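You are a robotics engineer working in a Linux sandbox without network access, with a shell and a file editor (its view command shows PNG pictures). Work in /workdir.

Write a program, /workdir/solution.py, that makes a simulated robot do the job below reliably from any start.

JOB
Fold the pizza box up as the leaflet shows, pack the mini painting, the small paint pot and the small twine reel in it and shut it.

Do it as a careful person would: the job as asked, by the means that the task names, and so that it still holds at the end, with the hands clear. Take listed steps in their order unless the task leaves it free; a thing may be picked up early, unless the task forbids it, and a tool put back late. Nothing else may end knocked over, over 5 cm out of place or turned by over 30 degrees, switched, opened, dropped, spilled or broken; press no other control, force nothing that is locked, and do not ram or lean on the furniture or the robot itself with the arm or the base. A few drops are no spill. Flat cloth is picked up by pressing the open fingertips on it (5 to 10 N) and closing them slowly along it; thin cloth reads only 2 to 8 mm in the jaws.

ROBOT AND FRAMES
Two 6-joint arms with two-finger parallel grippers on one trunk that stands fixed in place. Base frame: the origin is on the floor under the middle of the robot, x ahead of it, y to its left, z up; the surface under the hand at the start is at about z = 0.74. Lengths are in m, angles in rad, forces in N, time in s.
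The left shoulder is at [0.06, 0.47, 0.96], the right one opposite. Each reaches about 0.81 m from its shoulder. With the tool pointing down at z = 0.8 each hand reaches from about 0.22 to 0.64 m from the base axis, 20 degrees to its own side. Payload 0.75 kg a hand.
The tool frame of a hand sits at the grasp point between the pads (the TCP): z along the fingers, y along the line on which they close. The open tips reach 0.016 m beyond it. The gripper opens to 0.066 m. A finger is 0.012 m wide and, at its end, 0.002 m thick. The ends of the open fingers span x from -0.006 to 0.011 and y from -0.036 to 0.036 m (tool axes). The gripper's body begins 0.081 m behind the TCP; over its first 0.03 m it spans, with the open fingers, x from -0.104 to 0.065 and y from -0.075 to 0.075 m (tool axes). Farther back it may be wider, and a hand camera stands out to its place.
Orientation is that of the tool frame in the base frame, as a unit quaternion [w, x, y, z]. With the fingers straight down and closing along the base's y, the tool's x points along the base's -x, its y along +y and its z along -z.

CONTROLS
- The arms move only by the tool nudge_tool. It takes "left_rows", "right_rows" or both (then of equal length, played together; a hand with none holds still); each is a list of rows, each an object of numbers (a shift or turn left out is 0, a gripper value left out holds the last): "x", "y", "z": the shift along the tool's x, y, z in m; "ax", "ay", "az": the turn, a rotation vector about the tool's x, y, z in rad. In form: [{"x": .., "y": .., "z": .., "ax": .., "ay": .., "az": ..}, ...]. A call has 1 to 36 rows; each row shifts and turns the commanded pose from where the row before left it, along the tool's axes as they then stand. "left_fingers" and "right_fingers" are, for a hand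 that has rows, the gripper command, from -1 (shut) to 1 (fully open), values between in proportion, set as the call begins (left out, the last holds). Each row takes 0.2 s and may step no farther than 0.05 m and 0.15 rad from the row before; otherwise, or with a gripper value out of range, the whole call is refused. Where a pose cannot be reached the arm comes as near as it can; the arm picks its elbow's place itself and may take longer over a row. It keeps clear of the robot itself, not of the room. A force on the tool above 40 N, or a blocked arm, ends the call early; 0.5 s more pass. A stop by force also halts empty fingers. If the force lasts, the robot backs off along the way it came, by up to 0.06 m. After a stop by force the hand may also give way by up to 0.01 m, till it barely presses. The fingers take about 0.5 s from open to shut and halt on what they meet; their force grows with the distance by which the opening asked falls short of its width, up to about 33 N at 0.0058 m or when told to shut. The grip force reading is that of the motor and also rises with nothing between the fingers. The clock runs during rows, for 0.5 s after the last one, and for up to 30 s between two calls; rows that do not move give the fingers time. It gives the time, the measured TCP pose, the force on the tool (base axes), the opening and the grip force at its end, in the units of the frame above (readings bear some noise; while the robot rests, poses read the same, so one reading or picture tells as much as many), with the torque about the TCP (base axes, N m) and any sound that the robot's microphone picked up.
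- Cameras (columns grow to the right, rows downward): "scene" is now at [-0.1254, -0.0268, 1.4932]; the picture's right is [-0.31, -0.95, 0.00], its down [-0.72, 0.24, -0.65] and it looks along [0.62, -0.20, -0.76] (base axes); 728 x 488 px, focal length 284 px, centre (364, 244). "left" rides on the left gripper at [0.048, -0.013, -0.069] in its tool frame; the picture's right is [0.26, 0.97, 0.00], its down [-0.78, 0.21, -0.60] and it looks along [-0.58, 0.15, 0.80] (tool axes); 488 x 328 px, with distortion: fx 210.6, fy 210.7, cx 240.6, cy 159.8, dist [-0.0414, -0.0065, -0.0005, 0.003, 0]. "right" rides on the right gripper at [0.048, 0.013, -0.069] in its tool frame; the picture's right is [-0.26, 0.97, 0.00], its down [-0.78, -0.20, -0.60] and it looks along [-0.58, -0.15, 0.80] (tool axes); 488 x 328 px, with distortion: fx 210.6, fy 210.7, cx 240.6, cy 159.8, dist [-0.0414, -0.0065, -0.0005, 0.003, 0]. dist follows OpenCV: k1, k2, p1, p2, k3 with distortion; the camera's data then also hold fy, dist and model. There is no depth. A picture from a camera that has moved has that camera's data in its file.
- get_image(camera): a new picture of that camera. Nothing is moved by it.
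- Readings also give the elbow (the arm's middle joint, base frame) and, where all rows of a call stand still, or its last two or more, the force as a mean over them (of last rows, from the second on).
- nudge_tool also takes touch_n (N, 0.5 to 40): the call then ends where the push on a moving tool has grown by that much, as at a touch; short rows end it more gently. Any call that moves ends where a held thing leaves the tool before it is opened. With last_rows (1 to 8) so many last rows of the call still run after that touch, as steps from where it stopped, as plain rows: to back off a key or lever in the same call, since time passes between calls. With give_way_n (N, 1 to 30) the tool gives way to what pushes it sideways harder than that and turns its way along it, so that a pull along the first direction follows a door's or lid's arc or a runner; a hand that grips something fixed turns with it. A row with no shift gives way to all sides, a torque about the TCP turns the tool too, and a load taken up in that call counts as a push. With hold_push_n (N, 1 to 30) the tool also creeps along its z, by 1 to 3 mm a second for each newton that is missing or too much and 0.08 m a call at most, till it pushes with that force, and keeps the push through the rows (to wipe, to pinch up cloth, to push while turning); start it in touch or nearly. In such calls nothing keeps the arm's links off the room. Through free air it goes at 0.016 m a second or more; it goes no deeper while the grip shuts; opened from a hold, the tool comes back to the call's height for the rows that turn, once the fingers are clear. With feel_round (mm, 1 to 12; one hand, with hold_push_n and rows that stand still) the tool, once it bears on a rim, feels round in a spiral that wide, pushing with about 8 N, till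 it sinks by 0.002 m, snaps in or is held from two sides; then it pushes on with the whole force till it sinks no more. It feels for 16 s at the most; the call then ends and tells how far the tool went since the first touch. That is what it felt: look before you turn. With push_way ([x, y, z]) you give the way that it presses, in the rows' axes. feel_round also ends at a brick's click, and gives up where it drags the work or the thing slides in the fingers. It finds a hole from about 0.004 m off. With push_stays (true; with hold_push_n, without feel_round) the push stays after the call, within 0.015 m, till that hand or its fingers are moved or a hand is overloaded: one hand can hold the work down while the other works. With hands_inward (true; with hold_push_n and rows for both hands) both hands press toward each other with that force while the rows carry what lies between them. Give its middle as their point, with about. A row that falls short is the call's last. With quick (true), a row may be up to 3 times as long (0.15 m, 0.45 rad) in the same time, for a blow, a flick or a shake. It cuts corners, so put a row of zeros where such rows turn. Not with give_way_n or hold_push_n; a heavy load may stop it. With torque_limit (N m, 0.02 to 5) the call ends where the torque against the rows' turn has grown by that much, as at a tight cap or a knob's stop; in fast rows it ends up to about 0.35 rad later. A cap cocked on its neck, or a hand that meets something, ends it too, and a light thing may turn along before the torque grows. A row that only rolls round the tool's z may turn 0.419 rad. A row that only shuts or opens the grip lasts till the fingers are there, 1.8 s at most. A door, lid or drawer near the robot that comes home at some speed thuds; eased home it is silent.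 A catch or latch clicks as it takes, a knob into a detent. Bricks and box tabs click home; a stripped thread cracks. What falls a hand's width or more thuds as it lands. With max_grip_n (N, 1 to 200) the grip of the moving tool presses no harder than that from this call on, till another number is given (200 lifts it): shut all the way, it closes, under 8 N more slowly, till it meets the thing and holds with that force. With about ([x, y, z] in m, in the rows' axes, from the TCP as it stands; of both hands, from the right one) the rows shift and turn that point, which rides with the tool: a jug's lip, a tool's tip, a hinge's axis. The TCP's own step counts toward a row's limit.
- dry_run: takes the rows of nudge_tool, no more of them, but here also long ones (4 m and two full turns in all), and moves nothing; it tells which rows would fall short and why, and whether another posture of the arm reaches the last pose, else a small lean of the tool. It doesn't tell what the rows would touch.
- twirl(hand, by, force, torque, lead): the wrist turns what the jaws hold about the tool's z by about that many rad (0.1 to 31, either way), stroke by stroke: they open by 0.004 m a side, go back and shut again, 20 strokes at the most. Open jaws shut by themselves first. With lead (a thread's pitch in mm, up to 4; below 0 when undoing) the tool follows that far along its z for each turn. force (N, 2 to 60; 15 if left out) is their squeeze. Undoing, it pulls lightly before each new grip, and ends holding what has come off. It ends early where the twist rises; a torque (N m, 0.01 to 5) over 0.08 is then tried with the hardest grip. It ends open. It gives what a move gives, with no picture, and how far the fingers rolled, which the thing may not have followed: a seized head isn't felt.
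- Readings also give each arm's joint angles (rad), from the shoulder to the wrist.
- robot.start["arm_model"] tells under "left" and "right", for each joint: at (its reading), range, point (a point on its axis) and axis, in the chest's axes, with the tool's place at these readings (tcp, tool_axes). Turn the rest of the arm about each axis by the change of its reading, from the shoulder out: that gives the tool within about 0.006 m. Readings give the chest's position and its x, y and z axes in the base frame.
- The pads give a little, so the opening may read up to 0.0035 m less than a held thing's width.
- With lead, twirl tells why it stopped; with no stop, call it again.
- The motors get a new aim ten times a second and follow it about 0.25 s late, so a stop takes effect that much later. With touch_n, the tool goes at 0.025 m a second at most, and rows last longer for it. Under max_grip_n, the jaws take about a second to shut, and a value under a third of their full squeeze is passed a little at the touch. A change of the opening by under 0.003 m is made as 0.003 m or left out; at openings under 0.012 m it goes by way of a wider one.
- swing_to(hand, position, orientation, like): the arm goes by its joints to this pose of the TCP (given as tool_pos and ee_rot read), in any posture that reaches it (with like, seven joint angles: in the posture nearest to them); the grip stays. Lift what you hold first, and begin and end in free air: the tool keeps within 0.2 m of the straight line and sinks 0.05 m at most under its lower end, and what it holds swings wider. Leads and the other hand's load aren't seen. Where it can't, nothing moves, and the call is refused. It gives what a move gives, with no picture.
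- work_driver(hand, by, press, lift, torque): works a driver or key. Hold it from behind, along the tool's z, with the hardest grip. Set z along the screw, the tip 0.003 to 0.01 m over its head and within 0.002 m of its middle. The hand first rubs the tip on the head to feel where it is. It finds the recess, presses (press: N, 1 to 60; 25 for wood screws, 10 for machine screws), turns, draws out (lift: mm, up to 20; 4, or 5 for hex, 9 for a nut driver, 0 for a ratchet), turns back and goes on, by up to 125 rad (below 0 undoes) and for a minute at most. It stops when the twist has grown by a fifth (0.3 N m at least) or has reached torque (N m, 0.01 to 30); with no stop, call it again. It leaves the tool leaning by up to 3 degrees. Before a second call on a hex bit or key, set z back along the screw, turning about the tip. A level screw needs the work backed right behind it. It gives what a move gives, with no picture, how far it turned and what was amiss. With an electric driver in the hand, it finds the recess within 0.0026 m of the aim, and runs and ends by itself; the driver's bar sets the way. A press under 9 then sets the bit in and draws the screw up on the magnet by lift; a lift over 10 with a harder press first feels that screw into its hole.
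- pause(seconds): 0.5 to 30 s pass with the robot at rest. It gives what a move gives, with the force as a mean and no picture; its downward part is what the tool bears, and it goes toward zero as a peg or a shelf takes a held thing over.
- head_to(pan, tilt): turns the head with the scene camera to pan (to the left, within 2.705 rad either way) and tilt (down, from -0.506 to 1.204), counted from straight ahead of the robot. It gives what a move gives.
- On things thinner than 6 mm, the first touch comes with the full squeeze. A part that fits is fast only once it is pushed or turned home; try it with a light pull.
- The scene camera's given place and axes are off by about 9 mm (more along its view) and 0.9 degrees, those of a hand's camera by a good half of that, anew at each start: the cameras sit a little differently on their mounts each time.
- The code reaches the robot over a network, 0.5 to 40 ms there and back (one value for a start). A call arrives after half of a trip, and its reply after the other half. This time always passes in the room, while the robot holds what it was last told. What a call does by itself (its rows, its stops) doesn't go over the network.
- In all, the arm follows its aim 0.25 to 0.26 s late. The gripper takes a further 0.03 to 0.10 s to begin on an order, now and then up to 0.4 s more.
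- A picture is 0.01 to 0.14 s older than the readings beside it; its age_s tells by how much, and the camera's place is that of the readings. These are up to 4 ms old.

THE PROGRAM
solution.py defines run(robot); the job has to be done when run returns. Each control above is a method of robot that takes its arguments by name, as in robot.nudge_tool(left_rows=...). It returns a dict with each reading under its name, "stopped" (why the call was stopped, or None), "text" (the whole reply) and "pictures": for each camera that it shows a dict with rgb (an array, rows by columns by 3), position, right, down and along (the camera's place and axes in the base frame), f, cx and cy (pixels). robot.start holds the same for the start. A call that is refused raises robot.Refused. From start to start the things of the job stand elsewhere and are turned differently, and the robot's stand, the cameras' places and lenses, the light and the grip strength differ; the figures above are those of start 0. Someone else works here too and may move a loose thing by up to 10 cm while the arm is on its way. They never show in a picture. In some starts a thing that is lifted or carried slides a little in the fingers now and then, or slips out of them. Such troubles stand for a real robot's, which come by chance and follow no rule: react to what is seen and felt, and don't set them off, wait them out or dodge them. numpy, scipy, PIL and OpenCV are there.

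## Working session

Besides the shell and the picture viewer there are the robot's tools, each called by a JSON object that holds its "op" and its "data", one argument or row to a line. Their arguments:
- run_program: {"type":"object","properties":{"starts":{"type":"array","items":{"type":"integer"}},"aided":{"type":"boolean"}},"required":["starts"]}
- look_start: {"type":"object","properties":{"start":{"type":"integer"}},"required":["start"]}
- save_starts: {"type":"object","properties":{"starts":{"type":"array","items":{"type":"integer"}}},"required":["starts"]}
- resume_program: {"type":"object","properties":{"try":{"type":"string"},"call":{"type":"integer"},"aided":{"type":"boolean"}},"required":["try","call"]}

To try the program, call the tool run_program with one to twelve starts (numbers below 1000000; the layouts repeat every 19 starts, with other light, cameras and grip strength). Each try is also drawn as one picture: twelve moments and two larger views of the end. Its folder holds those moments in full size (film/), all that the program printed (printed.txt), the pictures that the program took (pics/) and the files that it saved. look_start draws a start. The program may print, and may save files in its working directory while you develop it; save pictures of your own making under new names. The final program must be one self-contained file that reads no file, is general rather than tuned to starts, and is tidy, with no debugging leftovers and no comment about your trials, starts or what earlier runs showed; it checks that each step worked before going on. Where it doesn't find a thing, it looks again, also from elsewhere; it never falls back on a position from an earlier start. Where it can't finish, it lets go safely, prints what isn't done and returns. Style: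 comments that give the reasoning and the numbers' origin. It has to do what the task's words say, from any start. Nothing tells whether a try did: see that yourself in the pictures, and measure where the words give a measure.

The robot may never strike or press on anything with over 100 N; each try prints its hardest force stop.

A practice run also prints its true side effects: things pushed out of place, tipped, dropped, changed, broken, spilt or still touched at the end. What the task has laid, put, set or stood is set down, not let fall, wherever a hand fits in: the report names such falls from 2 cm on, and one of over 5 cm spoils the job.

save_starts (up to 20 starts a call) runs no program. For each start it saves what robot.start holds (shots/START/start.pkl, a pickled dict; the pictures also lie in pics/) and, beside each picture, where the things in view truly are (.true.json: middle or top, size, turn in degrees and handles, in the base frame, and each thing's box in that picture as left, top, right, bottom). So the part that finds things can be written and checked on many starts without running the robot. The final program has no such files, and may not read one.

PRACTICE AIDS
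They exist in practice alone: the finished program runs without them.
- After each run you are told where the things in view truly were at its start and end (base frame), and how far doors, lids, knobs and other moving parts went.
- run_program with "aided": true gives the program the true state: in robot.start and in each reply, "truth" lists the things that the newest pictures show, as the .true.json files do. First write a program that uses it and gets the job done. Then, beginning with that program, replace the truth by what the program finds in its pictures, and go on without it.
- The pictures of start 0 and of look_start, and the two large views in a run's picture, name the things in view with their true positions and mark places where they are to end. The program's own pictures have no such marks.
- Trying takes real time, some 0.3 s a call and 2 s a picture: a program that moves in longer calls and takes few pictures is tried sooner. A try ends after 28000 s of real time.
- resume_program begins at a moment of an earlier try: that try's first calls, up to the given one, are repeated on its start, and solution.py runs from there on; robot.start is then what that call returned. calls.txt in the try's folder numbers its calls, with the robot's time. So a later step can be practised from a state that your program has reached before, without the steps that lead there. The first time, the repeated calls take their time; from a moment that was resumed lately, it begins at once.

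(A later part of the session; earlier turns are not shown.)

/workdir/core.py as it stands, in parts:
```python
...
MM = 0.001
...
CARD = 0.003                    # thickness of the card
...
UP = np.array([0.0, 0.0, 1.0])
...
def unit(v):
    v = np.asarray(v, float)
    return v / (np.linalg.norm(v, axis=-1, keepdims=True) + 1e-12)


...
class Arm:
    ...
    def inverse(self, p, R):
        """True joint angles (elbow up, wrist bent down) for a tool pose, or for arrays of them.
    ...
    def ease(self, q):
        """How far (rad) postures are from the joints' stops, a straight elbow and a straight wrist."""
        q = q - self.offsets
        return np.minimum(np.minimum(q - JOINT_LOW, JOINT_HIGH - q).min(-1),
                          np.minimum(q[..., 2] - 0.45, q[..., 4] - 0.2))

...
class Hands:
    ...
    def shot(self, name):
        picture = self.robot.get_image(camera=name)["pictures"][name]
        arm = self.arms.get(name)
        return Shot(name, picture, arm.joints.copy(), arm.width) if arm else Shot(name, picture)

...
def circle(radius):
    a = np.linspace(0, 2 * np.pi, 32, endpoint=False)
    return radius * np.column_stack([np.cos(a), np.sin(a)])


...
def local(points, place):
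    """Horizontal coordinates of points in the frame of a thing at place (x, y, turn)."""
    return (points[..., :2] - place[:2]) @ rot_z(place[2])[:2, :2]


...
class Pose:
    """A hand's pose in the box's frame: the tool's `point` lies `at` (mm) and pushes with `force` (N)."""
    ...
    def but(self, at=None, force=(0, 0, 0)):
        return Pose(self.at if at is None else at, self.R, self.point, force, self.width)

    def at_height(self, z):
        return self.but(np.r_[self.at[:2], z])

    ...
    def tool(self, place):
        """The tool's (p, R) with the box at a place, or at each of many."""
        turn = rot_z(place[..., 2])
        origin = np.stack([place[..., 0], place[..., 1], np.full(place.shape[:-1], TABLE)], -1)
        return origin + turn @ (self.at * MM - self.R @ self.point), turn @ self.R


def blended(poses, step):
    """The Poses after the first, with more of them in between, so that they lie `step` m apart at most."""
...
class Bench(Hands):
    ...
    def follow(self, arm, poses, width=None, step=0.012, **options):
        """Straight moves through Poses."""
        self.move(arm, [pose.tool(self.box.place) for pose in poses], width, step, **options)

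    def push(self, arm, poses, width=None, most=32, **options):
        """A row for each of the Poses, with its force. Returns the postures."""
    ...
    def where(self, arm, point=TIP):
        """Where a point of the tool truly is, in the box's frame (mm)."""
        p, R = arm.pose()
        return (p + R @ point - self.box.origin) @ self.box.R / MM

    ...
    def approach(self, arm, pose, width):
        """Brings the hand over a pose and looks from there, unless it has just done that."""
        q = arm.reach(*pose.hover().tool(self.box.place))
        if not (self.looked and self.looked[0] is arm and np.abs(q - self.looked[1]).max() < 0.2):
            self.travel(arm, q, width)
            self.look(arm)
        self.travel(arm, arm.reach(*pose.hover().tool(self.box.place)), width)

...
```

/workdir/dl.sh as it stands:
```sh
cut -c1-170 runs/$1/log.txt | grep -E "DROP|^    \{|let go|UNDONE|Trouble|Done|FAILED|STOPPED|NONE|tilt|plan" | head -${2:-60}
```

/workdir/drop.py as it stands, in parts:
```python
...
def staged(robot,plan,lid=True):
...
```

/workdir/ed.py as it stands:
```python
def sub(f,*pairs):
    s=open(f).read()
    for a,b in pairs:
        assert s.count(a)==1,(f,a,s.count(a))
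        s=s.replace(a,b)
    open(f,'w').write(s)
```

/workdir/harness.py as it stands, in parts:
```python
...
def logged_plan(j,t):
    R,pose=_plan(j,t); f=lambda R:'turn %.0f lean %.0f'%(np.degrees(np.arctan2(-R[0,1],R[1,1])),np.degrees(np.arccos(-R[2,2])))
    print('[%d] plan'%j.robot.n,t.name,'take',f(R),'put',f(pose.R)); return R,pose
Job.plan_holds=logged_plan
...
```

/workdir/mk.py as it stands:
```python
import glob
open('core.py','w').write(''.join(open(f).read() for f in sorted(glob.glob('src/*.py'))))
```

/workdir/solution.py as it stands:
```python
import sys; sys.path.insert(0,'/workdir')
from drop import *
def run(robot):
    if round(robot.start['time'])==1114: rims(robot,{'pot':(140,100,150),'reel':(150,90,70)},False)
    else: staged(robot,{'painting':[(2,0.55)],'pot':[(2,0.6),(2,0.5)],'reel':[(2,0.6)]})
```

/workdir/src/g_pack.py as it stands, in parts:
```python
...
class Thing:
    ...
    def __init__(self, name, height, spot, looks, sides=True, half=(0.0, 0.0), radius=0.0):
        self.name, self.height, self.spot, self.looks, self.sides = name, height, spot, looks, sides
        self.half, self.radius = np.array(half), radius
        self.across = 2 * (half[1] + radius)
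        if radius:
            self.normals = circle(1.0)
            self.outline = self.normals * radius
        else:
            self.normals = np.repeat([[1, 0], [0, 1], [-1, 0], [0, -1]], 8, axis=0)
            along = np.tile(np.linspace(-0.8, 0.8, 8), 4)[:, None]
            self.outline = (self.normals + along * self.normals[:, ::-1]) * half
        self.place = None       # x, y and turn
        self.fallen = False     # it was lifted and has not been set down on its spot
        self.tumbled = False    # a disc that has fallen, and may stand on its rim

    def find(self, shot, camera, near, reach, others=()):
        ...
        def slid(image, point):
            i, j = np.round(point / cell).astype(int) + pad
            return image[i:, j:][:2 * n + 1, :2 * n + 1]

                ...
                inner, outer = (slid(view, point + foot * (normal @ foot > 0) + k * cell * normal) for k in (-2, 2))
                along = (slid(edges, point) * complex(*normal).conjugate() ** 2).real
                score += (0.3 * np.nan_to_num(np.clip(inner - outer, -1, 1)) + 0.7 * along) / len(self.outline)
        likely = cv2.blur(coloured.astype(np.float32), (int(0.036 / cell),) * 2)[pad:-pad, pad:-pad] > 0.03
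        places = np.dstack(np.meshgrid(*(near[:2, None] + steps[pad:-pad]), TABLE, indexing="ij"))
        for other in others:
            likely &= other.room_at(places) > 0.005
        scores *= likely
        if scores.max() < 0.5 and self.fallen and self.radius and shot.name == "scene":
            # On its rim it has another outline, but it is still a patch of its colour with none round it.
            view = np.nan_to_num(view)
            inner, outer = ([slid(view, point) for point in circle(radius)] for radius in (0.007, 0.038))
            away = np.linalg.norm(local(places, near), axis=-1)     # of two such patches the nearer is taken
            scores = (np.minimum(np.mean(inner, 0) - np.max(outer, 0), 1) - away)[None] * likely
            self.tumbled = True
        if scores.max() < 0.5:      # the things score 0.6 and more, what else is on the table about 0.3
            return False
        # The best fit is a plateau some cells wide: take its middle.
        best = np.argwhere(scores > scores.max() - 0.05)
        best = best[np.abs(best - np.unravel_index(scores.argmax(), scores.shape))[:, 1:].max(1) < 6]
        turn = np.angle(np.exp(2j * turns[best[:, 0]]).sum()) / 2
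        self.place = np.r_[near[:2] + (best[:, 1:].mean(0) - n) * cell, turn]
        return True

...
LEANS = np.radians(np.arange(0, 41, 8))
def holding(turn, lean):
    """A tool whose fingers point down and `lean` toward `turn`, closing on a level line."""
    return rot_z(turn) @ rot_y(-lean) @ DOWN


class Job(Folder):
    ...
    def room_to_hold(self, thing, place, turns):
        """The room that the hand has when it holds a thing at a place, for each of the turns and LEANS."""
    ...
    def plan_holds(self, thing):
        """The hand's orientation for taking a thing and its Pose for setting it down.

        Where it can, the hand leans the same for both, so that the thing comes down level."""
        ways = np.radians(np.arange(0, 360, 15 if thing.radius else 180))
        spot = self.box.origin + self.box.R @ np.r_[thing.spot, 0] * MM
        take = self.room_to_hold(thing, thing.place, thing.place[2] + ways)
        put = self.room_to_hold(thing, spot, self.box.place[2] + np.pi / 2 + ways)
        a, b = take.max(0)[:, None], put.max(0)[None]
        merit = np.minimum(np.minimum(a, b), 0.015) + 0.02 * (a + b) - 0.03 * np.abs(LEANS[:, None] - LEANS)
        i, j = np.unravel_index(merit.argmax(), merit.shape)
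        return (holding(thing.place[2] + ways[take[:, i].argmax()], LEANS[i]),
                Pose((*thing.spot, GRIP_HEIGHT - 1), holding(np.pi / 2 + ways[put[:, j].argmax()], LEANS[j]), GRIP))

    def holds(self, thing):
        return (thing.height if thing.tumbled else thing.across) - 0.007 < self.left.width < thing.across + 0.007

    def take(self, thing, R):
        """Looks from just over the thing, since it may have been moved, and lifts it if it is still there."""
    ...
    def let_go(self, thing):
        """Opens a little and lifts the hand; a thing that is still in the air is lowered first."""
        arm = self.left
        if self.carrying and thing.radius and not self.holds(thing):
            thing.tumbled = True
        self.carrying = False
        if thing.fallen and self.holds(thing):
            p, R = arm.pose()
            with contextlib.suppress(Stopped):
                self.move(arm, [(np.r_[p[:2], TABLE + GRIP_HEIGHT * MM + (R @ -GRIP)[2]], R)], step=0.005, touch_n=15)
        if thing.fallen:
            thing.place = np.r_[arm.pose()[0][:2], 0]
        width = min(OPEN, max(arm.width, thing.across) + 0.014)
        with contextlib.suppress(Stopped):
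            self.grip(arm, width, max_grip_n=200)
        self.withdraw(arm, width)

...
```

```bash
cd /workdir && cp old/core_133.py solution.py; cut -c1-190 runs/139_start967/log.txt | sed -n 2,34p; echo; cut -c1-190 runs/140_start961/log.txt | sed -n 2,34p; python3 - <<'E'
import glob,cv2,numpy as np
out=[]
for d,ks in(('139_start967',None),('140_start961',None)):
    F=sorted(glob.glob('runs/%s/pics/*_scene.png'%d),key=lambda s:int(s.split('/')[-1].split('_')[0]))
    print(d,[f.split('/')[-1][:3] for f in F[:24]])
    ims=[]
    for f in F[5:17] if '139' in d else F[7:19:1]:
        im=cv2.imread(f)[170:400,200:500].copy(); cv2.putText(im,f.split('/')[-1][:3],(3,14),0,0.5,(0,0,255),1); ims.append(im)
    ims+=[ims[0]*0]*(12-len(ims)); out+=[np.hstack(ims[:6]),np.hstack(ims[6:])]
cv2.imwrite('tmp/two.png',np.vstack(out))
E
```

```text
[804] look - fBE=95(+5) | at [336. -53.  -8.] err [0. 0. 0.] play 0 share 0.90 0.3s
[805] adopted fS=89 nS=90 fFE=90 nFE=90 fBE=90 nBE=95 F=90 T=81 I=98 B=35 L=9 P=60 [334. -54.  -8.]
   resync l [0. 0. 0.]
   resync r [ 0. -0.  2.]
[810] look - fBE=95(+5) | at [335. -53.  -8.] err [-0.4  0.3  0.2] play 0 share 0.92 0.3s
[813] plan mini painting take turn -5 lean 8 put turn -90 lean 8
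[816] find painting left [484. 260.  -6.] err [2. 3.] turn 1
[818] find painting left [483. 260.  -7.] err [1. 3.] turn 0
[825] look l fBE=95(+5) | at [336. -53.  -8.] err [0.5 0.3 0.2] play 2 share 0.86 0.3s
[828] let go mini painting fallen False tumbled False w 49.2 at [-30.8 -36.9  13.2] F [-6.9, 14.2, 9.3]
   resync l [-1.  2. -3.]
[833] look - fBE=95(+5) | at [335. -52.  -8.] err [-0.3  0.7  0.2] play 0 share 0.91 0.2s
[836] plan small paint pot take turn -150 lean 32 put turn -15 lean 32
[839] find pot left [391. 269.   0.] err [-2.  2.]
[841] find pot left [391. 268.   0.] err [-2.  1.]
[848] rim fS=89 nS=90 fFE=90 nFE=90 fBE=90 nBE=95 F=90 T=81 I=98 B=35 L=9 fW=91 nW=94 P=60 [334. -54.  -8.]
    { [0.49, 0.024, 0.782] 87
[851] rim fS=89 nS=90 fFE=90 nFE=90 fBE=90 nBE=95 F=90 T=83 I=96 B=35 L=9 fW=91 nW=94 P=60 [338. -55.  -8.]
    { [0.502, 0.023, 0.778] 86
[852] DROP on rim pot [157.6  98.3  35. ]
[854] rim fS=89 nS=90 fFE=90 nFE=90 fBE=90 nBE=95 F=90 T=85 I=94 B=34 L=9 fW=91 nW=94 P=60 [337. -56.  -8.]
    { [0.533, 0.0, 0.75] 0
[857] rim fS=89 nS=90 fFE=91 nFE=90 fBE=90 nBE=95 F=90 T=86 I=93 B=34 L=9 fW=91 nW=94 P=60 [335. -59.  -8.]
    { [0.533, 0.0, 0.75] 0
[861] dropped fS=89 nS=90 fFE=90 nFE=90 fBE=90 nBE=95 F=89 T=86 I=93 B=34 L=9 fW=91 nW=94 P=60 [326. -57.  -7.]
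    {'pot': ([0.533, 0.0, 0.75], 0)}
[861] let go small paint pot fallen True tumbled False w 0.0 at [140.9 102.   94.1] F [1.6, -1.0, -4.3]
   resync l [ 1.  2. -3.]
[867] look - T=81(-5) I=98(+5) | at [326. -56.  -6.] err [-1.1  0.5  0.3] play 0 share 0.94 0.2s
[869] find pot scene [532.   3.   0.] err [-1.  3.]
[870] plan mini painting take turn -97 lean 16 put turn -90 lean 16
[870] let go mini painting fallen False tumbled False w 58.7 at [-111.7  546.9  279.4] F [6.1, 0.2, 1.8]
[873] look - T=81(-5) I=98(+5) | at [326. -56.  -6.] err [-1.1  0.5  0.3] play 0 share 0.94 0.2s

[840] look - fW=95 | at [400. -75.   4.] err [0. 0. 0.] play 0 share 0.89 0.3s
[841] adopted fS=89 nS=89 fFE=90 nFE=90 fBE=92 nBE=90 F=90 T=82 I=97 B=35 L=8 P=61 [394. -75.   4.]
   resync l [0. 0. 0.]
   resync r [ 1. -0.  2.]
[846] look -  | at [399. -73.   4.] err [-0.5  1.6 -0. ] play 0 share 0.91 0.2s
[848] find pot scene [424. 103.   0.] err [6. 0.]
[849] find reel scene [347.  97.   0.] err [ 7. -0.]
[849] shift r clamp [91.6  0.  28. ] from [399. -73.   4.] to [320. -64.   4.]
[852] look r fBE=91 | at [399. -74.   4.] err [-0.3  1.2 -0. ] play 3 share 0.89 0.3s
[859] look -  | at [319. -63.   4.] err [-0.6  1.4 -0.5] play 0 share 0.91 0.3s
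   resync r [-1. -1. -2.]
[862] look -  | at [319. -63.   4.] err [-0.7  1.4 -0.5] play 0 share 0.90 0.2s
[864] find pot scene [424. 103.   0.] err [6. 0.]
[865] find reel scene [347.  96.   0.] err [ 7. -1.]
[865] plan mini painting take turn 7 lean 16 put turn -90 lean 16
[868] find painting left [514. 112.   4.] err [6. 2.] turn 0
[870] find painting left [514. 112.   4.] err [6. 2.] turn 0
[875] DROP painting at [79.3 30.3 76.8]
[878] dropped fS=89 nS=89 fFE=90 nFE=90 fBE=92 nBE=90 F=90 T=82 I=97 B=31 L=8 fW=93 nW=93 P=61 [314. -65.   4.]
    {'painting': ([0.373, -0.045, 0.751], 0)}
[878] let go mini painting fallen True tumbled False w 0.0 at [79.6 30.7 75.8] F [-2.6, 5.1, -0.4]
   resync l [-3. -1. -3.]
[883] look -  | at [319. -64.   4.] err [-0.8  1.2 -0.6] play 0 share 0.92 0.3s
[884] find painting scene [378. -45. -83.] err [5. 0.] turn -0
[885] find pot scene [425. 103.   0.] err [7. 0.]
[886] find reel scene [347.  97.   0.] err [7. 0.]
[886] plan mini painting take turn -83 lean 16 put turn -90 lean 16
[889] find painting left [378. -44. -83.] err [5. 1.] turn -0
[891] find painting left [380. -48. -82.] err [5. 1.] turn 1
[894] let go mini painting fallen True tumbled False w 64.9 at [85.9  7.3 45. ] F [-1.0, 7.6, 21.6]
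   resync l [-1.  0. -3.]
[899] look -  | at [316. -75.   0.] err [-0.5  0.8 -0.4] play 0 share 0.93 0.3s
[900] find painting scene [382. -61. -90.] err [6. 0.] turn 0
139_start967 ['856', '859', '860', '861', '866', '867', '868', '869', '880', '889', '890', '891', '892', '905', '908', '911', '914', '917', '923', '924', '925', '926', '929', '930']
140_start961 ['896', '899', '900', '901', '906', '907', '908', '909', '911', '919', '922', '923', '924', '925', '938', '943', '944', '945', '946', '959', '960', '961', '962', '973']
```

View /workdir/tmp/two.png

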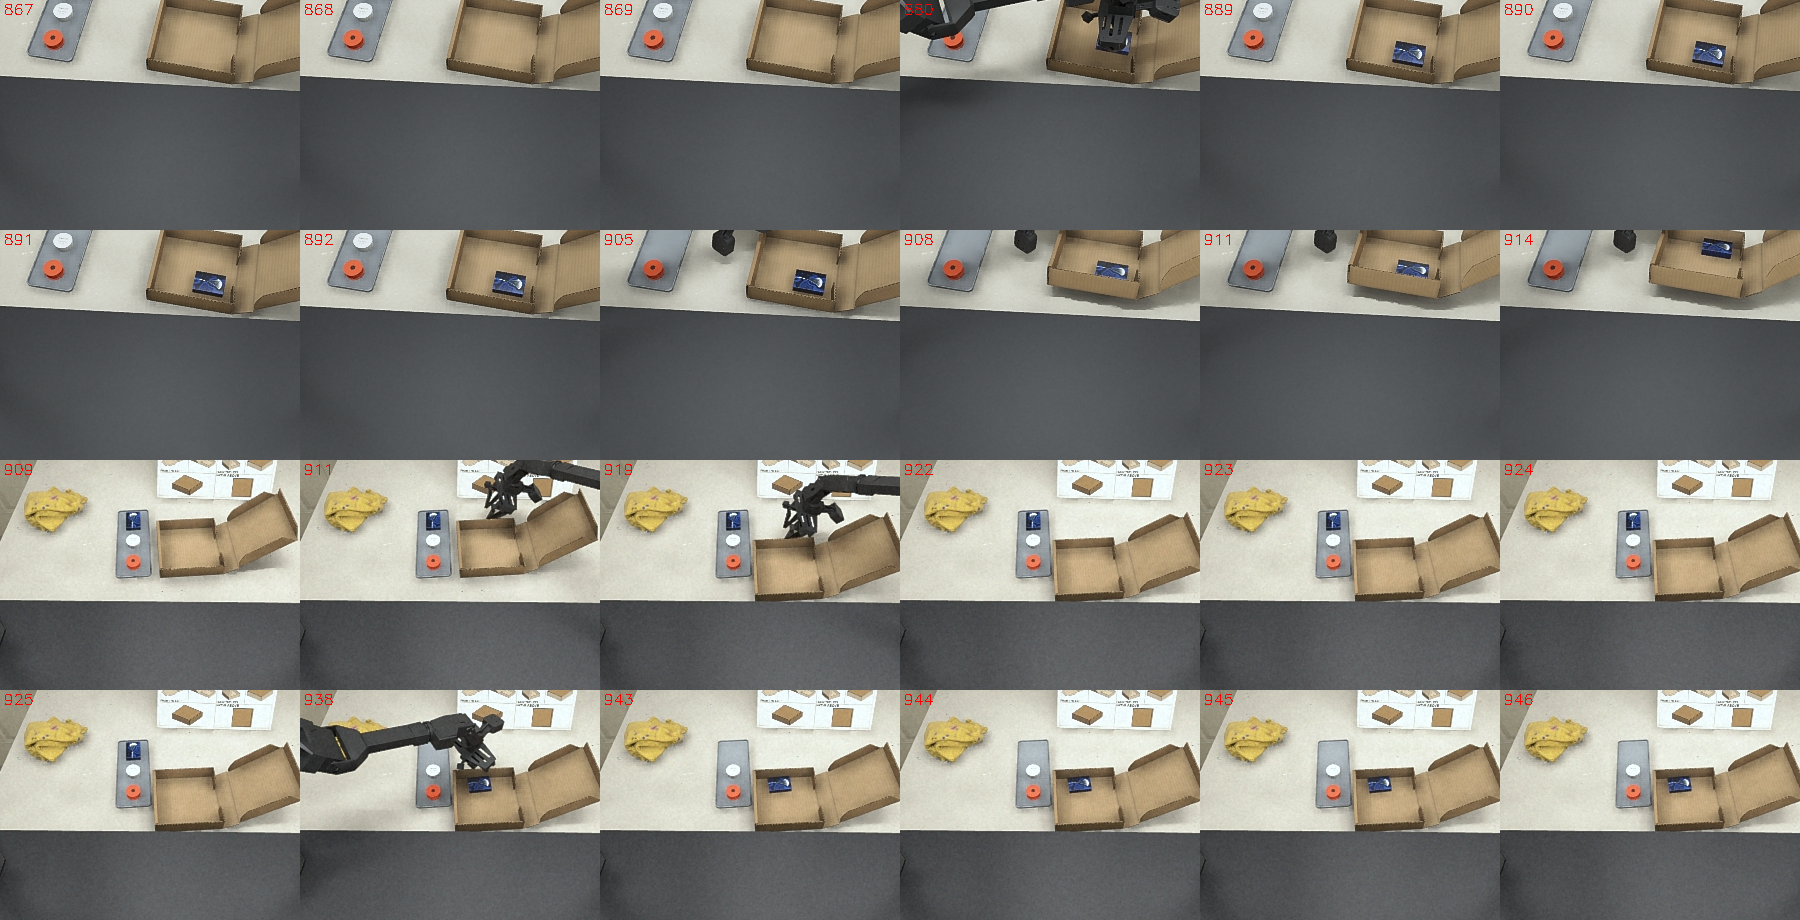

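```bash
cd /workdir && grep -n -B1 -A22 "def hull" src/b_arm.py | head -60; grep -n -E "^(HULL|FINGER|TIP|OPEN|BODY)" -A3 src/b_arm.py | head -40; grep -n -A16 "def pressing" src/b_arm.py
```

```text
86-
87:    def hull(self, q, width):
88-        """Points on the hand's outside in one or more postures."""
89-        p, R = self.forward(q)
90-        return p[..., None, :] + hand_hull(width) @ np.swapaxes(R, -1, -2)
91-
92-    def jacobian(self, q, point=np.zeros(3)):
93-        p, R, axes, pivots = self.frames(q)
94-        return np.cross(axes, p + R @ point - pivots).T
95-
96-    def inverse(self, p, R):
97-        """True joint angles (elbow up, wrist bent down) for a tool pose, or for arrays of them.
98-
99-        Out of reach the elbow comes out bent backward, the more the farther: see ease."""
100-        w = p - R[..., 2] * WRIST_TO_TCP - self.shoulder
101-        a, b = np.linalg.norm(UPPER_ARM), FOREARM
102-        cosine = ((w * w).sum(-1) - a * a - b * b) / (2 * a * b)
103-        bend = np.arccos(np.clip(cosine, -1, 1)) - np.maximum(cosine - 1, 0)
104-        crank = np.arctan2(UPPER_ARM[0], UPPER_ARM[2])
105-        waist = np.arctan2(w[..., 1], w[..., 0])
106-        shoulder = (np.arctan2(np.hypot(w[..., 0], w[..., 1]), w[..., 2])
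107-                    - np.arctan2(b * np.sin(bend), a + b * np.cos(bend)) - crank)
108-        elbow = bend + crank
109-        M = np.swapaxes(rot_z(waist) @ rot_y(shoulder + elbow), -1, -2) @ R
12:OPEN = 0.066                    # widest opening (given)
13:TIP = np.array([0.0027, 0.0, 0.017])    # middle of the fingertips in the tool frame
14-
15-# The three straight edges of a finger's outline in its hand's picture (tool frame, y counted
16-# from the finger's pad), triangulated from pictures at several openings: the outer edge, the tip
--
18:FINGER_EDGES = np.array([[[14.88, 17.51, -20.0], [7.54, 2.41, 15.86]],
19-                         [[7.54, 0.10, 15.86], [-2.18, 0.10, 15.89]],
20-                         [[-2.18, 0.10, 15.89], [-14.98, 3.60, -20.0]]]) * MM
21-
150:    def pressing(self, p, R, point, force, before, most=32):
151-        """The posture that puts the tool's `point` at p, and the strain that pushes with force.
152-
153-        The force reading includes the joints' friction, up to 25 N of it, and a call ends at
154-        40 N. So a hand that bears on something gets only half of its lead for friction, on the
155-        way from the posture `before`, and the push is cut to what keeps the reading at `most` N."""
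156-        q = self.reach(p - R @ point, R)
157-        J = self.jacobian(q, point)
158-        lead = (self.lag(q, self.new_heading(q - before)) - self.lag(q, 0)) / 2
159-        read = np.linalg.solve(np.vstack([J, self.frames(q)[2].T]).T, STIFFNESS * lead)[:3]
160-        shares = np.linspace(1, 0.3, 36)
161-        fits = np.linalg.norm(shares[:, None] * force + read, axis=1) <= most
162-        force = force * (shares[fits.argmax()] if fits.any() else shares[-1])
163-        return q, J.T @ force / STIFFNESS - lead
164-
165-    def new_heading(self, turn):
166-        return np.where(np.abs(turn) > 0.0008, np.sign(turn), self.heading)
```

```bash
cd /workdir && python3 - <<'E'
from ed import sub
sub('src/g_pack.py',
('''    def holds(self, thing):
''','''    def hemmed_in(self, thing):
        """Whether a thing lies by the box so that the jaws would land on a wall, or take it along."""
        by_box = np.abs(local(thing.place, self.box.place)).max() < 0.145       # the open hand's width from the wall
        return by_box and self.room_to_hold(thing, thing.place, thing.place[2] + thing.ways).max() < 0

    def draw_free(self, thing):
        """Draws a thing away from the nearest walls, with the shut fingertips on its top."""
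        arm, at = self.left, np.r_[local(thing.place, self.box.place), 0] / MM
        away = unit(at) * np.sign(np.abs(at).max() - 90)
        turn = np.arctan2(*(thing.place - arm.shoulder)[1::-1]) - self.box.place[2]
        poses = [Pose(at + 6 * away + UP * (CARD + thing.height) / MM, holding(turn, lean)) for lean in LEANS]
        pose = max(poses, key=lambda pose: min(arm.ease(arm.inverse(*pose.tool(self.box.place))), 0.25))
        self.approach(arm, pose, 0.0)
        self.follow(arm, [pose.at_height(pose.at[2] + 8)], step=0.008)
        self.push(arm, [pose.but(force=-UP * f) for f in (1.5, 3, 4)])
        self.push(arm, [pose.but(pose.at + along * away, 1.5 * away - 4 * UP) for along in range(0, 31, 5)])

    def holds(self, thing):
'''),
('''        self.across = 2 * (half[1] + radius)
''','''        self.across = 2 * (half[1] + radius)
        self.ways = np.radians(np.arange(0, 360, 15 if radius else 180))    # the turns at which it can be held
'''),
('''        ways = np.radians(np.arange(0, 360, 15 if thing.radius else 180))
        spot = self.box.origin + self.box.R @ np.r_[thing.spot, 0] * MM
''','''        ways, spot = thing.ways, self.box.origin + self.box.R @ np.r_[thing.spot, 0] * MM
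'''),
('''                with contextlib.suppress(Stopped):
                    self.take(thing, R)
''','''                with contextlib.suppress(Stopped):
                    if self.hemmed_in(thing):
                        self.draw_free(thing)
                    else:
                        self.take(thing, R)
'''))
sub('harness.py',("print('[%d] plan'%j.robot.n,t.name,'take'","print('[%d] plan'%j.robot.n,t.name,np.round(local(t.place,j.box.place)*1e3),'room %.0f'%(j.room_to_hold(t,t.place,t.place[2]+t.ways).max()*1e3),'take'"))
E
python3 mk.py; cat > solution.py <<'E'
import sys; sys.path.insert(0,'/workdir')
from drop import *
def run(robot):
    staged(robot,{'painting':[(2,0.55)],'pot':[(2,0.6),(2,0.5)],'reel':[(2,0.6)]})
E
```

```text
(no output)
```

{"op": "resume_program", "data": {
  "try": "134_start961",
  "call": 836,
  "aided": true
}}

```text
start 961: the program ran to its end; ended at 1704 s after 340 calls; force stops 0; side effects: none; picture: runs/141_start961/film.png
truly, at the start (base frame, m): pizza box middle [0.383, -0.257, 0.741], turned -153.0 degrees; mini painting middle [0.508, 0.11, 0.752], turned -86.0 degrees; pizza box inside top [0.384, -0.258, 0.743], turned -153.0 degrees; small paint pot middle [0.418, 0.103, 0.754], turned -86.0 degrees; small twine reel middle [0.34, 0.097, 0.754], turned -86.0 degrees; pizza box back wall middle [0.437, -0.365, 0.741], turned to -0.0 degrees (shut 90.0, open 0.0); pizza box right back ear middle [0.333, -0.416, 0.741], turned to 0.0 degrees (shut 90.0, open 0.0); pizza box left back ear middle [0.54, -0.312, 0.741], turned to 0.0 degrees (shut 90.0, open 0.0); pizza box right side middle [0.28, -0.308, 0.741], turned to 0.0 degrees (shut 90.0, open 0.0); pizza box left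 side middle [0.486, -0.205, 0.741], turned to 0.0 degrees (shut 90.0, open 0.0); kit tray middle [0.428, 0.104, 0.745], turned -86.0 degrees; pizza box inner wall middle [0.305, -0.1, 0.741], turned to 0.0 degrees (shut 90.0, open 0.0); pizza box lid middle [0.489, -0.468, 0.741], turned to 0.0 degrees (shut 90.0, open 0.0); pizza box wall top middle [0.317, -0.124, 0.741], turned to -0.0 degrees (shut 90.0, open 0.0); pizza box front wall middle [0.329, -0.148, 0.741], turned to -0.0 degrees (shut 90.0, open 0.0); pizza box right lid wing middle [0.395, -0.518, 0.741], turned to 0.0 degrees (shut 90.0, open 0.0)
truly, at the end (base frame, m): pizza box middle [0.293, -0.073, 0.741], turned -169.0 degrees; mini painting middle [0.273, -0.118, 0.751], turned -171.0 degrees; pizza box inside top [0.293, -0.075, 0.743], turned -169.0 degrees; small paint pot middle [0.337, -0.095, 0.753], turned -71.0 degrees; small twine reel middle [0.295, -0.03, 0.753], turned -43.0 degrees; yellow t-shirt middle [0.565, 0.405, 0.762], its own corners (two of the hem, then the upper outer ends) [[0.616, 0.428, 0.743], [0.561, 0.399, 0.742], [0.533, 0.467, 0.741], [0.609, 0.29, 0.741]], the middle of its top edge [0.52, 0.37, 0.742], 22% lying open
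truly, parts that move: pizza box back wall turns from 90 (shut) to 0 (open) degrees: -0 at the start, -0 to 90.5 on the way, 88.9 at the end; pizza box right back ear turns from 90 (shut) to 0 (open) degrees: 0 at the start, 0 to 91.2 on the way, 90.9 at the end; pizza box left back ear turns from 90 (shut) to 0 (open) degrees: 0 at the start, 0 to 92 on the way, 91.4 at the end; pizza box right side turns from 90 (shut) to 0 (open) degrees: 0 at the start, 0 to 89.5 on the way, 89.5 at the end; pizza box left side turns from 90 (shut) to 0 (open) degrees: 0 at the start, 0 to 89.5 on the way, 89.5 at the end; pizza box inner wall turns from 90 (shut) to 0 (open) degrees: 0 at the start, 0 to 96.9 on the way, 96.8 at the end; pizza box lid turns from 90 (shut) to 0 (open) degrees: 0 at the start, 0 to 93.1 on the way, 93.1 at the end; pizza box wall top turns from 90 (shut) to 0 (open) degrees: -0 at the start, -0 to 82.3 on the way, 82.3 at the end
UNDONE []
[1176] end fS=89 nS=89 fFE=90 nFE=90 fBE=92 nBE=90 F=90 T=82 I=97 B=90 L=65 fW=93 nW=93 P=61 [293. -73.  11.]
```

```bash
cd /workdir && sh dl.sh 141_start961 44
```

```text
[865] plan mini painting [206. 161.] room 21 take turn 6 lean 16 put turn -90 lean 16
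[875] DROP painting at [79.3 31.8 76.2]
    {'painting': ([0.369, -0.035, 0.751], 0)}
[878] let go mini painting fallen True tumbled False w 0.0 at [79.1 31.7 75.3] F [2.1, -4.3, 0.5]
[886] plan mini painting [58. 25.] room -14 take turn -76 lean 16 put turn -90 lean 16
[893] let go mini painting fallen True tumbled False w 0.0 at [17.4 10.4 26.4] F [6.4, -10.7, -2.4]
[901] plan mini painting [12.  3.] room 12 take turn -75 lean 16 put turn -90 lean 16
[916] let go mini painting fallen False tumbled False w 49.4 at [-30.  -37.4  14.1] F [-4.8, 9.1, 9.1]
[924] plan small paint pot [117. 160.] room 24 take turn -120 lean 24 put turn -30 lean 24
[934] DROP pot at [79.  61.5 98.4]
    {'pot': ([0.361, -0.012, 0.753], 180)}
[937] let go small paint pot fallen True tumbled False w 0.0 at [79.9 61.3 99.2] F [1.9, -2.5, 0.3]
[944] find pot scene [368. -13.   0.] err [ 7. -1.] tilt 180
[945] plan small paint pot [54. 48.] room -1 take turn 45 lean 24 put turn -30 lean 24
[952] let go small paint pot fallen True tumbled True w 0.0 at [20.2 23.9 29.3] F [-5.1, 11.3, 4.0]
[959] find pot scene [353. -31.   0.] err [7. 0.] tilt 180
[960] plan small paint pot [38. 31.] room 8 take turn 15 lean 32 put turn -30 lean 32
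[963] find pot left [349. -30.   0.] err [3. 1.] tilt 180
[965] find pot left [350. -30.   0.] err [4. 1.] tilt 180
[970] DROP pot at [ 3.6 34.5 77.6]
    {'pot': ([0.314, -0.031, 0.753], 180)}
[973] let go small paint pot fallen True tumbled True w 0.0 at [ 3.2 34.3 77.2] F [2.0, -5.3, 0.4]
[980] find pot scene [320. -31.   0.] err [ 6. -0.] tilt 180
[981] plan small paint pot [ 4. 33.] room 14 take turn 30 lean 24 put turn -30 lean 24
[984] find pot left [318. -31.   0.] err [4. 0.] tilt 180
[986] find pot left [318. -31.   0.] err [4. 0.] tilt 180
[996] let go small paint pot fallen False tumbled True w 43.6 at [-16.7  37.9  11. ] F [-2.2, 8.8, 2.8]
[1004] let go small paint pot fallen True tumbled False w 0.0 at [ 0.  40.3 41.5] F [-5.4, 8.3, 1.8]
[1011] find pot scene [300. -28.   0.] err [ 6. -0.] tilt 180
[1012] plan small paint pot [-15.  36.] room 17 take turn -105 lean 16 put turn -30 lean 16
[1015] find pot left [298. -23.   0.] err [4. 5.] tilt 180
[1017] find pot left [299. -24.   0.] err [5. 4.] tilt 180
[1027] let go small paint pot fallen False tumbled False w 43.6 at [ 37.7 -26.7  13.1] F [-1.2, 2.7, 6.9]
[1034] find pot scene [360. -90.   0.] err [7. 0.] tilt 180
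[1035] plan small twine reel [ 41. 157.] room 33 take turn -90 lean 0 put turn 90 lean 0
[1045] DROP reel at [24.3 83.7 80.5]
    {'reel': ([0.33, 0.006, 0.765], 90)}
[1048] let go small twine reel fallen True tumbled False w 0.0 at [23.7 84.  80.5] F [-3.8, 5.3, -0.3]
[1055] find pot scene [360. -90.   0.] err [ 7. -0.] tilt 180
[1056] find reel scene [338.  10.   0.] err [8. 4.] tilt 90
[1056] plan small twine reel [25. 73.] room 3 take turn 90 lean 16 put turn -105 lean 16
[1059] find reel left [334.  18.   0.] err [ 4. 12.] tilt 90
[1061] find reel left [333.  21.   0.] err [ 3. 15.] tilt 90
[1071] let go small twine reel fallen False tumbled True w 39.6 at [-15.8  40.1  10.8] F [-2.5, 2.7, 6.3]
```

```bash
cd /workdir && sed -i 's/for along in range(0, 31, 5)\]/for along in range(0, 21, 5)]/' src/g_pack.py && python3 mk.py; sh dl.sh 141_start961 70 | tail -n +45; cat > solution.py <<'E'
import sys; sys.path.insert(0,'/workdir')
from drop import *
def run(robot):
    staged(robot,{1193:{'painting':[(2,0.4)],'pot':[(2,0.4)],'reel':[(2,0.45)]},
                  1114:{'painting':[(2,0.6)],'pot':[(2,0.65)],'reel':[(2,0.75)]},
                  1271:{'painting':[(2,0.5)],'pot':[(1,1.0)],'reel':[(2,0.62)]}}[round(robot.start['time'])],False)
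E
sed -i 's/|NONE|tilt|plan"/|plan"/; s/DROP|^    \\{|let go|/DROP|^    \\{|/' dl.sh; cat dl.sh
```

```text
[1079] let go small twine reel fallen True tumbled False w 0.0 at [-0.3 40.3 41.2] F [-3.8, 8.2, 0.3]
[1086] find pot scene [358. -85.   0.] err [ 7. -1.] tilt 180
[1102] find pot scene [361. -89.   0.] err [6. 0.] tilt 180
[1103] plan small twine reel [ 5. 36.] room 16 take turn 90 lean 0 put turn 90 lean 0
[1118] let go small twine reel fallen False tumbled False w 42.4 at [11.1 45.5 10.3] F [-1.0, 3.8, 5.9]
[1125] find pot scene [362. -89.   0.] err [7. 0.] tilt 180
Done after 1605 s: the packing
Done after 1700 s: shutting the lid
UNDONE []
cut -c1-170 runs/$1/log.txt | grep -E "DROP|^    \{|UNDONE|Trouble|Done|FAILED|STOPPED|plan" | head -${2:-60}
```

{"op": "resume_program", "data": {
  "try": "134_start961",
  "call": 836,
  "aided": true
}}

```text
start 961: the program ran to its end; ended at 1367 s after 121 calls; force stops 0; side effects: none; picture: runs/142_start961/film.png
truly, at the start (base frame, m): pizza box middle [0.383, -0.257, 0.741], turned -153.0 degrees; mini painting middle [0.508, 0.11, 0.752], turned -86.0 degrees; pizza box inside top [0.384, -0.258, 0.743], turned -153.0 degrees; small paint pot middle [0.418, 0.103, 0.754], turned -86.0 degrees; small twine reel middle [0.34, 0.097, 0.754], turned -86.0 degrees; pizza box back wall middle [0.437, -0.365, 0.741], turned to -0.0 degrees (shut 90.0, open 0.0); pizza box right back ear middle [0.333, -0.416, 0.741], turned to 0.0 degrees (shut 90.0, open 0.0); pizza box left back ear middle [0.54, -0.312, 0.741], turned to 0.0 degrees (shut 90.0, open 0.0); pizza box right side middle [0.28, -0.308, 0.741], turned to 0.0 degrees (shut 90.0, open 0.0); pizza box left side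 middle [0.486, -0.205, 0.741], turned to 0.0 degrees (shut 90.0, open 0.0); kit tray middle [0.428, 0.104, 0.745], turned -86.0 degrees; pizza box inner wall middle [0.305, -0.1, 0.741], turned to 0.0 degrees (shut 90.0, open 0.0); pizza box lid middle [0.489, -0.468, 0.741], turned to 0.0 degrees (shut 90.0, open 0.0); pizza box wall top middle [0.317, -0.124, 0.741], turned to -0.0 degrees (shut 90.0, open 0.0); pizza box front wall middle [0.329, -0.148, 0.741], turned to -0.0 degrees (shut 90.0, open 0.0); pizza box right lid wing middle [0.395, -0.518, 0.741], turned to 0.0 degrees (shut 90.0, open 0.0)
truly, at the end (base frame, m): pizza box middle [0.313, -0.065, 0.741], turned -176.0 degrees; mini painting middle [0.417, 0.011, 0.781], turned -109.0 degrees; pizza box inside top [0.313, -0.066, 0.743], turned -176.0 degrees; small paint pot middle [0.418, 0.103, 0.754], turned -86.0 degrees; small twine reel middle [0.34, 0.097, 0.754], turned -86.0 degrees; pizza box lid flap middle [0.333, -0.342, 0.899], turned to 61.3 degrees (shut 90.0, open 0.0); pizza box right lid wing middle [0.242, -0.271, 0.84], turned to 92.9 degrees (shut 90.0, open 0.0); pizza box lid middle [0.328, -0.274, 0.823], turned to 7.7 degrees (shut 90.0, open 0.0); pizza box left lid wing middle [0.413, -0.259, 0.84], turned to 93.4 degrees (shut 90.0, open 0.0); yellow t-shirt middle [0.565, 0.405, 0.762], its own corners (two of the hem, then the upper outer ends) [[0.616, 0.428, 0.743], [0.561, 0.399, 0.742], [0.533, 0.467, 0.741], [0.609, 0.29, 0.741]], the middle of its top edge [0.52, 0.37, 0.742], 22% lying open
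truly, parts that move: pizza box back wall turns from 90 (shut) to 0 (open) degrees: -0 at the start, -0 to 35 on the way, 30.8 at the end; pizza box right back ear turns from 90 (shut) to 0 (open) degrees: 0 at the start, 0 to 90.4 on the way, 90.4 at the end; pizza box left back ear turns from 90 (shut) to 0 (open) degrees: 0 at the start, 0 to 92 on the way, 92 at the end; pizza box right side turns from 90 (shut) to 0 (open) degrees: 0 at the start, 0 to 89.4 on the way, 89.4 at the end; pizza box left side turns from 90 (shut) to 0 (open) degrees: 0 at the start, 0 to 89 on the way, 89 at the end; pizza box inner wall turns from 90 (shut) to 0 (open) degrees: 0 at the start, 0 to 96.9 on the way, 96.9 at the end; pizza box lid turns from 90 (shut) to 0 (open) degrees: 0 at the start, 0 to 8.4 on the way, 7.7 at the end; pizza box wall top turns from 90 (shut) to 0 (open) degrees: -0 at the start, -0 to 82.1 on the way, 82.1 at the end
UNDONE ['the packing']
[957] end fS=89 nS=89 fFE=90 nFE=90 fBE=92 nBE=90 F=90 T=82 I=97 B=31 L=8 fW=93 nW=93 P=61 [313. -65.   4.]
```

{"op": "resume_program", "data": {
  "try": "134_start967",
  "call": 800,
  "aided": true
}}

```text
start 967: the program ran to its end; ended at 1335 s after 166 calls; force stops 0; side effects: none; picture: runs/143_start967/film.png
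truly, at the start (base frame, m): pizza box middle [0.311, -0.056, 0.741], turned 167.0 degrees; mini painting middle [0.482, 0.257, 0.752], turned -97.0 degrees; pizza box inside top [0.311, -0.058, 0.743], turned 167.0 degrees; small paint pot middle [0.393, 0.267, 0.754], turned -97.0 degrees; small twine reel middle [0.315, 0.277, 0.754], turned -97.0 degrees; pizza box right side middle [0.198, -0.031, 0.741], turned to 0.0 degrees (shut 90.0, open 0.0); pizza box back wall middle [0.284, -0.174, 0.741], turned to -0.0 degrees (shut 90.0, open 0.0); pizza box front wall middle [0.338, 0.062, 0.741], turned to -0.0 degrees (shut 90.0, open 0.0); kit tray middle [0.403, 0.266, 0.745], turned -97.0 degrees; pizza box right back ear middle [0.172, -0.148, 0.741], turned to 0.0 degrees (shut 90.0, open 0.0); pizza box left side middle [0.424, -0.082, 0.741], turned to 0.0 degrees (shut 90.0, open 0.0); pizza box right front ear middle [0.225, 0.089, 0.741], turned to -0.0 degrees (shut 90.0, open 0.0); pizza box wall top middle [0.344, 0.088, 0.741], turned to -0.0 degrees (shut 90.0, open 0.0); pizza box inner wall middle [0.349, 0.115, 0.741], turned to 0.0 degrees (shut 90.0, open 0.0); pizza box left back ear middle [0.397, -0.199, 0.741], turned to 0.0 degrees (shut 90.0, open 0.0); pizza box left front ear middle [0.451, 0.038, 0.741], turned to -0.0 degrees (shut 90.0, open 0.0)
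truly, at the end (base frame, m): pizza box middle [0.313, -0.044, 0.741], turned -160.0 degrees; mini painting middle [0.337, 0.018, 0.768], turned 114.0 degrees; pizza box inside top [0.314, -0.046, 0.743], turned -160.0 degrees; small paint pot middle [0.393, 0.267, 0.754], turned -97.0 degrees; small twine reel middle [0.315, 0.277, 0.754], turned -97.0 degrees; pizza box lid flap middle [0.41, -0.307, 0.898], turned to 60.2 degrees (shut 90.0, open 0.0); pizza box right lid wing middle [0.302, -0.263, 0.839], turned to 93.6 degrees (shut 90.0, open 0.0); yellow t-shirt middle [0.515, 0.505, 0.762], its own corners (two of the hem, then the upper outer ends) [[0.565, 0.529, 0.743], [0.511, 0.5, 0.742], [0.482, 0.567, 0.741], [0.559, 0.39, 0.741]], the middle of its top edge [0.469, 0.47, 0.742], 22% lying open; pizza box lid middle [0.386, -0.242, 0.822], turned to 7.5 degrees (shut 90.0, open 0.0); kit tray middle [0.403, 0.266, 0.745], turned -97.0 degrees; pizza box left lid wing middle [0.464, -0.203, 0.839], turned to 91.3 degrees (shut 90.0, open 0.0)
truly, parts that move: pizza box right side turns from 90 (shut) to 0 (open) degrees: 0 at the start, 0 to 90.1 on the way, 90.1 at the end; pizza box back wall turns from 90 (shut) to 0 (open) degrees: -0 at the start, -0 to 35.4 on the way, 30.3 at the end; pizza box front wall turns from 90 (shut) to 0 (open) degrees: -0 at the start, -0 to 89.5 on the way, 89.5 at the end; pizza box right back ear turns from 90 (shut) to 0 (open) degrees: 0 at the start, 0 to 95.4 on the way, 95.3 at the end; pizza box left side turns from 90 (shut) to 0 (open) degrees: 0 at the start, 0 to 91.6 on the way, 91.6 at the end; pizza box right front ear turns from 90 (shut) to 0 (open) degrees: -0 at the start, -0 to 89.6 on the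 way, 89.6 at the end; pizza box wall top turns from 90 (shut) to 0 (open) degrees: -0 at the start, -0 to 81.4 on the way, 81.4 at the end; pizza box inner wall turns from 90 (shut) to 0 (open) degrees: 0 at the start, 0 to 97.8 on the way, 97.7 at the end
UNDONE ['the packing']
[966] end fS=92 nS=90 fFE=90 nFE=90 fBE=90 nBE=95 F=90 T=81 I=98 B=30 L=8 fW=91 nW=94 P=60 [313. -44.  20.]
```

{"op": "resume_program", "data": {
  "try": "134_start953",
  "call": 903,
  "aided": true
}}

```text
start 953: the program ran to its end; ended at 1453 s after 132 calls; force stops 0; side effects: mini painting was let fall 3 cm into its place; picture: runs/144_start953/film.png
truly, at the start (base frame, m): pizza box middle [0.418, -0.153, 0.741], turned -171.0 degrees; mini painting middle [0.332, 0.159, 0.752], turned 97.0 degrees; pizza box inside top [0.418, -0.154, 0.743], turned -171.0 degrees; small paint pot middle [0.421, 0.169, 0.754], turned 97.0 degrees; small twine reel middle [0.499, 0.178, 0.754], turned 97.0 degrees; kit tray middle [0.411, 0.168, 0.745], turned 97.0 degrees; pizza box right side middle [0.304, -0.171, 0.741], turned to 0.0 degrees (shut 90.0, open 0.0); pizza box right front ear middle [0.285, -0.05, 0.741], turned to -0.0 degrees (shut 90.0, open 0.0); pizza box front wall middle [0.399, -0.033, 0.741], turned to -0.0 degrees (shut 90.0, open 0.0); pizza box wall top middle [0.395, -0.006, 0.741], turned to -0.0 degrees (shut 90.0, open 0.0); pizza box inner wall middle [0.391, 0.02, 0.741], turned to 0.0 degrees (shut 90.0, open 0.0); pizza box right back ear middle [0.322, -0.289, 0.741], turned to 0.0 degrees (shut 90.0, open 0.0); pizza box back wall middle [0.437, -0.272, 0.741], turned to -0.0 degrees (shut 90.0, open 0.0); pizza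 box left side middle [0.532, -0.135, 0.741], turned to 0.0 degrees (shut 90.0, open 0.0); pizza box left front ear middle [0.513, -0.014, 0.741], turned to -0.0 degrees (shut 90.0, open 0.0); pizza box left back ear middle [0.551, -0.254, 0.741], turned to 0.0 degrees (shut 90.0, open 0.0)
truly, at the end (base frame, m): pizza box middle [0.344, -0.036, 0.741], turned 173.0 degrees; mini painting middle [0.326, 0.038, 0.778], turned 177.0 degrees; pizza box inside top [0.344, -0.037, 0.743], turned 173.0 degrees; small paint pot middle [0.422, 0.168, 0.754], turned 97.0 degrees; small twine reel middle [0.499, 0.178, 0.754], turned 97.0 degrees; pizza box lid flap middle [0.312, -0.299, 0.913], turned to 60.5 degrees (shut 90.0, open 0.0); pizza box lid middle [0.319, -0.237, 0.831], turned to 8.7 degrees (shut 90.0, open 0.0); pizza box left lid wing middle [0.406, -0.237, 0.847], turned to 92.3 degrees (shut 90.0, open 0.0); pizza box right lid wing middle [0.235, -0.216, 0.847], turned to 93.7 degrees (shut 90.0, open 0.0); yellow t-shirt middle [0.565, 0.405, 0.762], its own corners (two of the hem, then the upper outer ends) [[0.616, 0.428, 0.743], [0.561, 0.399, 0.742], [0.533, 0.467, 0.741], [0.609, 0.29, 0.741]], the middle of its top edge [0.52, 0.37, 0.742], 22% lying open
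truly, parts that move: pizza box right side turns from 90 (shut) to 0 (open) degrees: 0 at the start, 0 to 89.5 on the way, 89.4 at the end; pizza box right front ear turns from 90 (shut) to 0 (open) degrees: -0 at the start, -0 to 89.6 on the way, 89.6 at the end; pizza box front wall turns from 90 (shut) to 0 (open) degrees: -0 at the start, -0 to 89.5 on the way, 89.5 at the end; pizza box wall top turns from 90 (shut) to 0 (open) degrees: -0 at the start, -0 to 79.3 on the way, 79.3 at the end; pizza box inner wall turns from 90 (shut) to 0 (open) degrees: 0 at the start, 0 to 99.7 on the way, 99.7 at the end; pizza box right back ear turns from 90 (shut) to 0 (open) degrees: 0 at the start, 0 to 90.1 on the way, 90 at the end; pizza box back wall turns from 90 (shut) to 0 (open) degrees: -0 at the start, -0 to 35 on the way, 34.5 at the end; pizza box left side turns from 90 (shut) to 0 (open) degrees: 0 at the start, 0 to 88.7 on the way, 88.7 at the end
UNDONE ['the packing']
[1035] end fS=89 nS=89 nFE=90 fBE=90 nBE=90 F=90 T=79 I=100 B=34 L=9 fW=92 nW=94 P=60 [344. -36.  -7.]
```

```bash
cd /workdir && for r in 142_start961 143_start967 144_start953; do sh dl.sh $r 26; echo; done; cp old/core_133.py solution.py
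```

```text
[865] plan mini painting [208. 159.] room 21 take turn 6 lean 16 put turn -90 lean 16
[875] DROP painting at [120.1  64.5  77.2]
    {'painting': ([0.417, 0.011, 0.781], 58)}
Trouble with the packing: the mini painting is not found
Trouble with the packing: the mini painting is not found
Trouble with the packing: the mini painting is not found
UNDONE ['the packing']

[813] plan mini painting [104. 327.] room 31 take turn -5 lean 8 put turn -90 lean 8
[823] DROP painting at [67.3 83.1 82.6]
    {'painting': ([0.409, 0.018, 0.8], 5)}
[834] plan mini painting [103.  88.] room -24 take turn -62 lean 40 put turn -90 lean 40
[849] plan mini painting [97. 80.] room -31 take turn -58 lean 24 put turn -90 lean 24
[880] plan mini painting [93. 66.] room -30 take turn 143 lean 32 put turn -90 lean 32
Trouble with the packing: the mini painting is not found
Trouble with the packing: the mini painting is not found
Trouble with the packing: the mini painting is not found
UNDONE ['the packing']

[916] plan mini painting [-32. 209.] room 37 take turn -173 lean 16 put turn -90 lean 16
[927] DROP painting at [-13.4  78.1  76.7]
    {'painting': ([0.324, 0.016, 0.776], 51)}
[938] plan mini painting [-11.  67.] room 0 take turn 62 lean 24 put turn -90 lean 24
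[949] plan mini painting [-9. 67.] room -0 take turn 62 lean 24 put turn -90 lean 24
Trouble with the packing: the mini painting is not found
Trouble with the packing: the mini painting is not found
Trouble with the packing: the mini painting is not found
UNDONE ['the packing']
```

```bash
cd /workdir && cp src/g_pack.py old/g_pack_141.py && python3 - <<'E'
from ed import sub
sub('src/g_pack.py',
('''        self.tumbled = False    # a disc that has fallen, and may stand on its rim
''','''        self.askew = False      # it was last seen not lying flat
        self.tumbled = False    # a disc that has fallen: it may stand on its rim, and yet look flat
'''),
('''        if scores.max() < 0.5 and self.fallen and self.radius and shot.name == "scene":
            # On its rim it has another outline, but it is still a patch of its colour with none round it.
            view = np.nan_to_num(view)
            inner, outer = ([slid(view, point) for point in circle(radius)] for radius in (0.007, 0.038))
''','''        self.askew = scores.max() < 0.5 and self.fallen and shot.name == "scene"
        if self.askew:      # it then has another outline, but is still a patch of its colour with none round it
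            view, size = np.nan_to_num(view), np.linalg.norm(self.half) + self.radius
            inner, outer = ([slid(view, point) for point in circle(radius)] for radius in (0.007, size + 0.016))
'''),
('''            self.tumbled = True
        if scores.max()''','''            self.tumbled = bool(self.radius)
        if scores.max()'''),
('''        """Whether a thing lies by the box so that the jaws would land on a wall, or take it along."""
''','''        """Whether a thing leans on a wall, or lies so that the jaws would land on one or take it along."""
        if thing.askew and not thing.radius:
            return True
'''),
('''        self.follow(arm, [pose.at_height(pose.at[2] + 8)], step=0.008)
        self.push(arm, [pose.but(force=-UP * f) for f in (1.5, 3, 4)])
        self.push(arm, [pose.but(pose.at + along * away, 1.5 * away - 4 * UP) for along in range(0, 21, 5)])
''','''        with contextlib.suppress(Stopped):      # a thing that leans is met sooner
            self.follow(arm, [pose.at_height(pose.at[2] + 8)], step=0.008, touch_n=12)
        met, pull = pose.at_height(self.where(arm)[2] - 8), 1.5 * away - 4 * UP
        self.push(arm, [met.but(force=-UP * f) for f in (1.5, 3, 4)])
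        self.push(arm, blended([met.but(force=pull), pose.but(pose.at + 22 * away, pull)], 0.005))
'''))
E
python3 mk.py; cat > solution.py <<'E'
import sys; sys.path.insert(0,'/workdir')
from drop import *
def run(robot):
    staged(robot,{1193:{'painting':[(2,0.4)],'pot':[(2,0.4)],'reel':[(2,0.45)]},
                  1114:{'painting':[(2,0.6)],'pot':[(2,0.65)],'reel':[(2,0.75)]},
                  1271:{'painting':[(2,0.5)],'pot':[(1,1.0)],'reel':[(2,0.62)]}}[round(robot.start['time'])],False)
E
sed -i 's/|plan"/|plan|find.*scene.*tilt [0-9]{2}$"/' dl.sh
```

```text
(no output)
```

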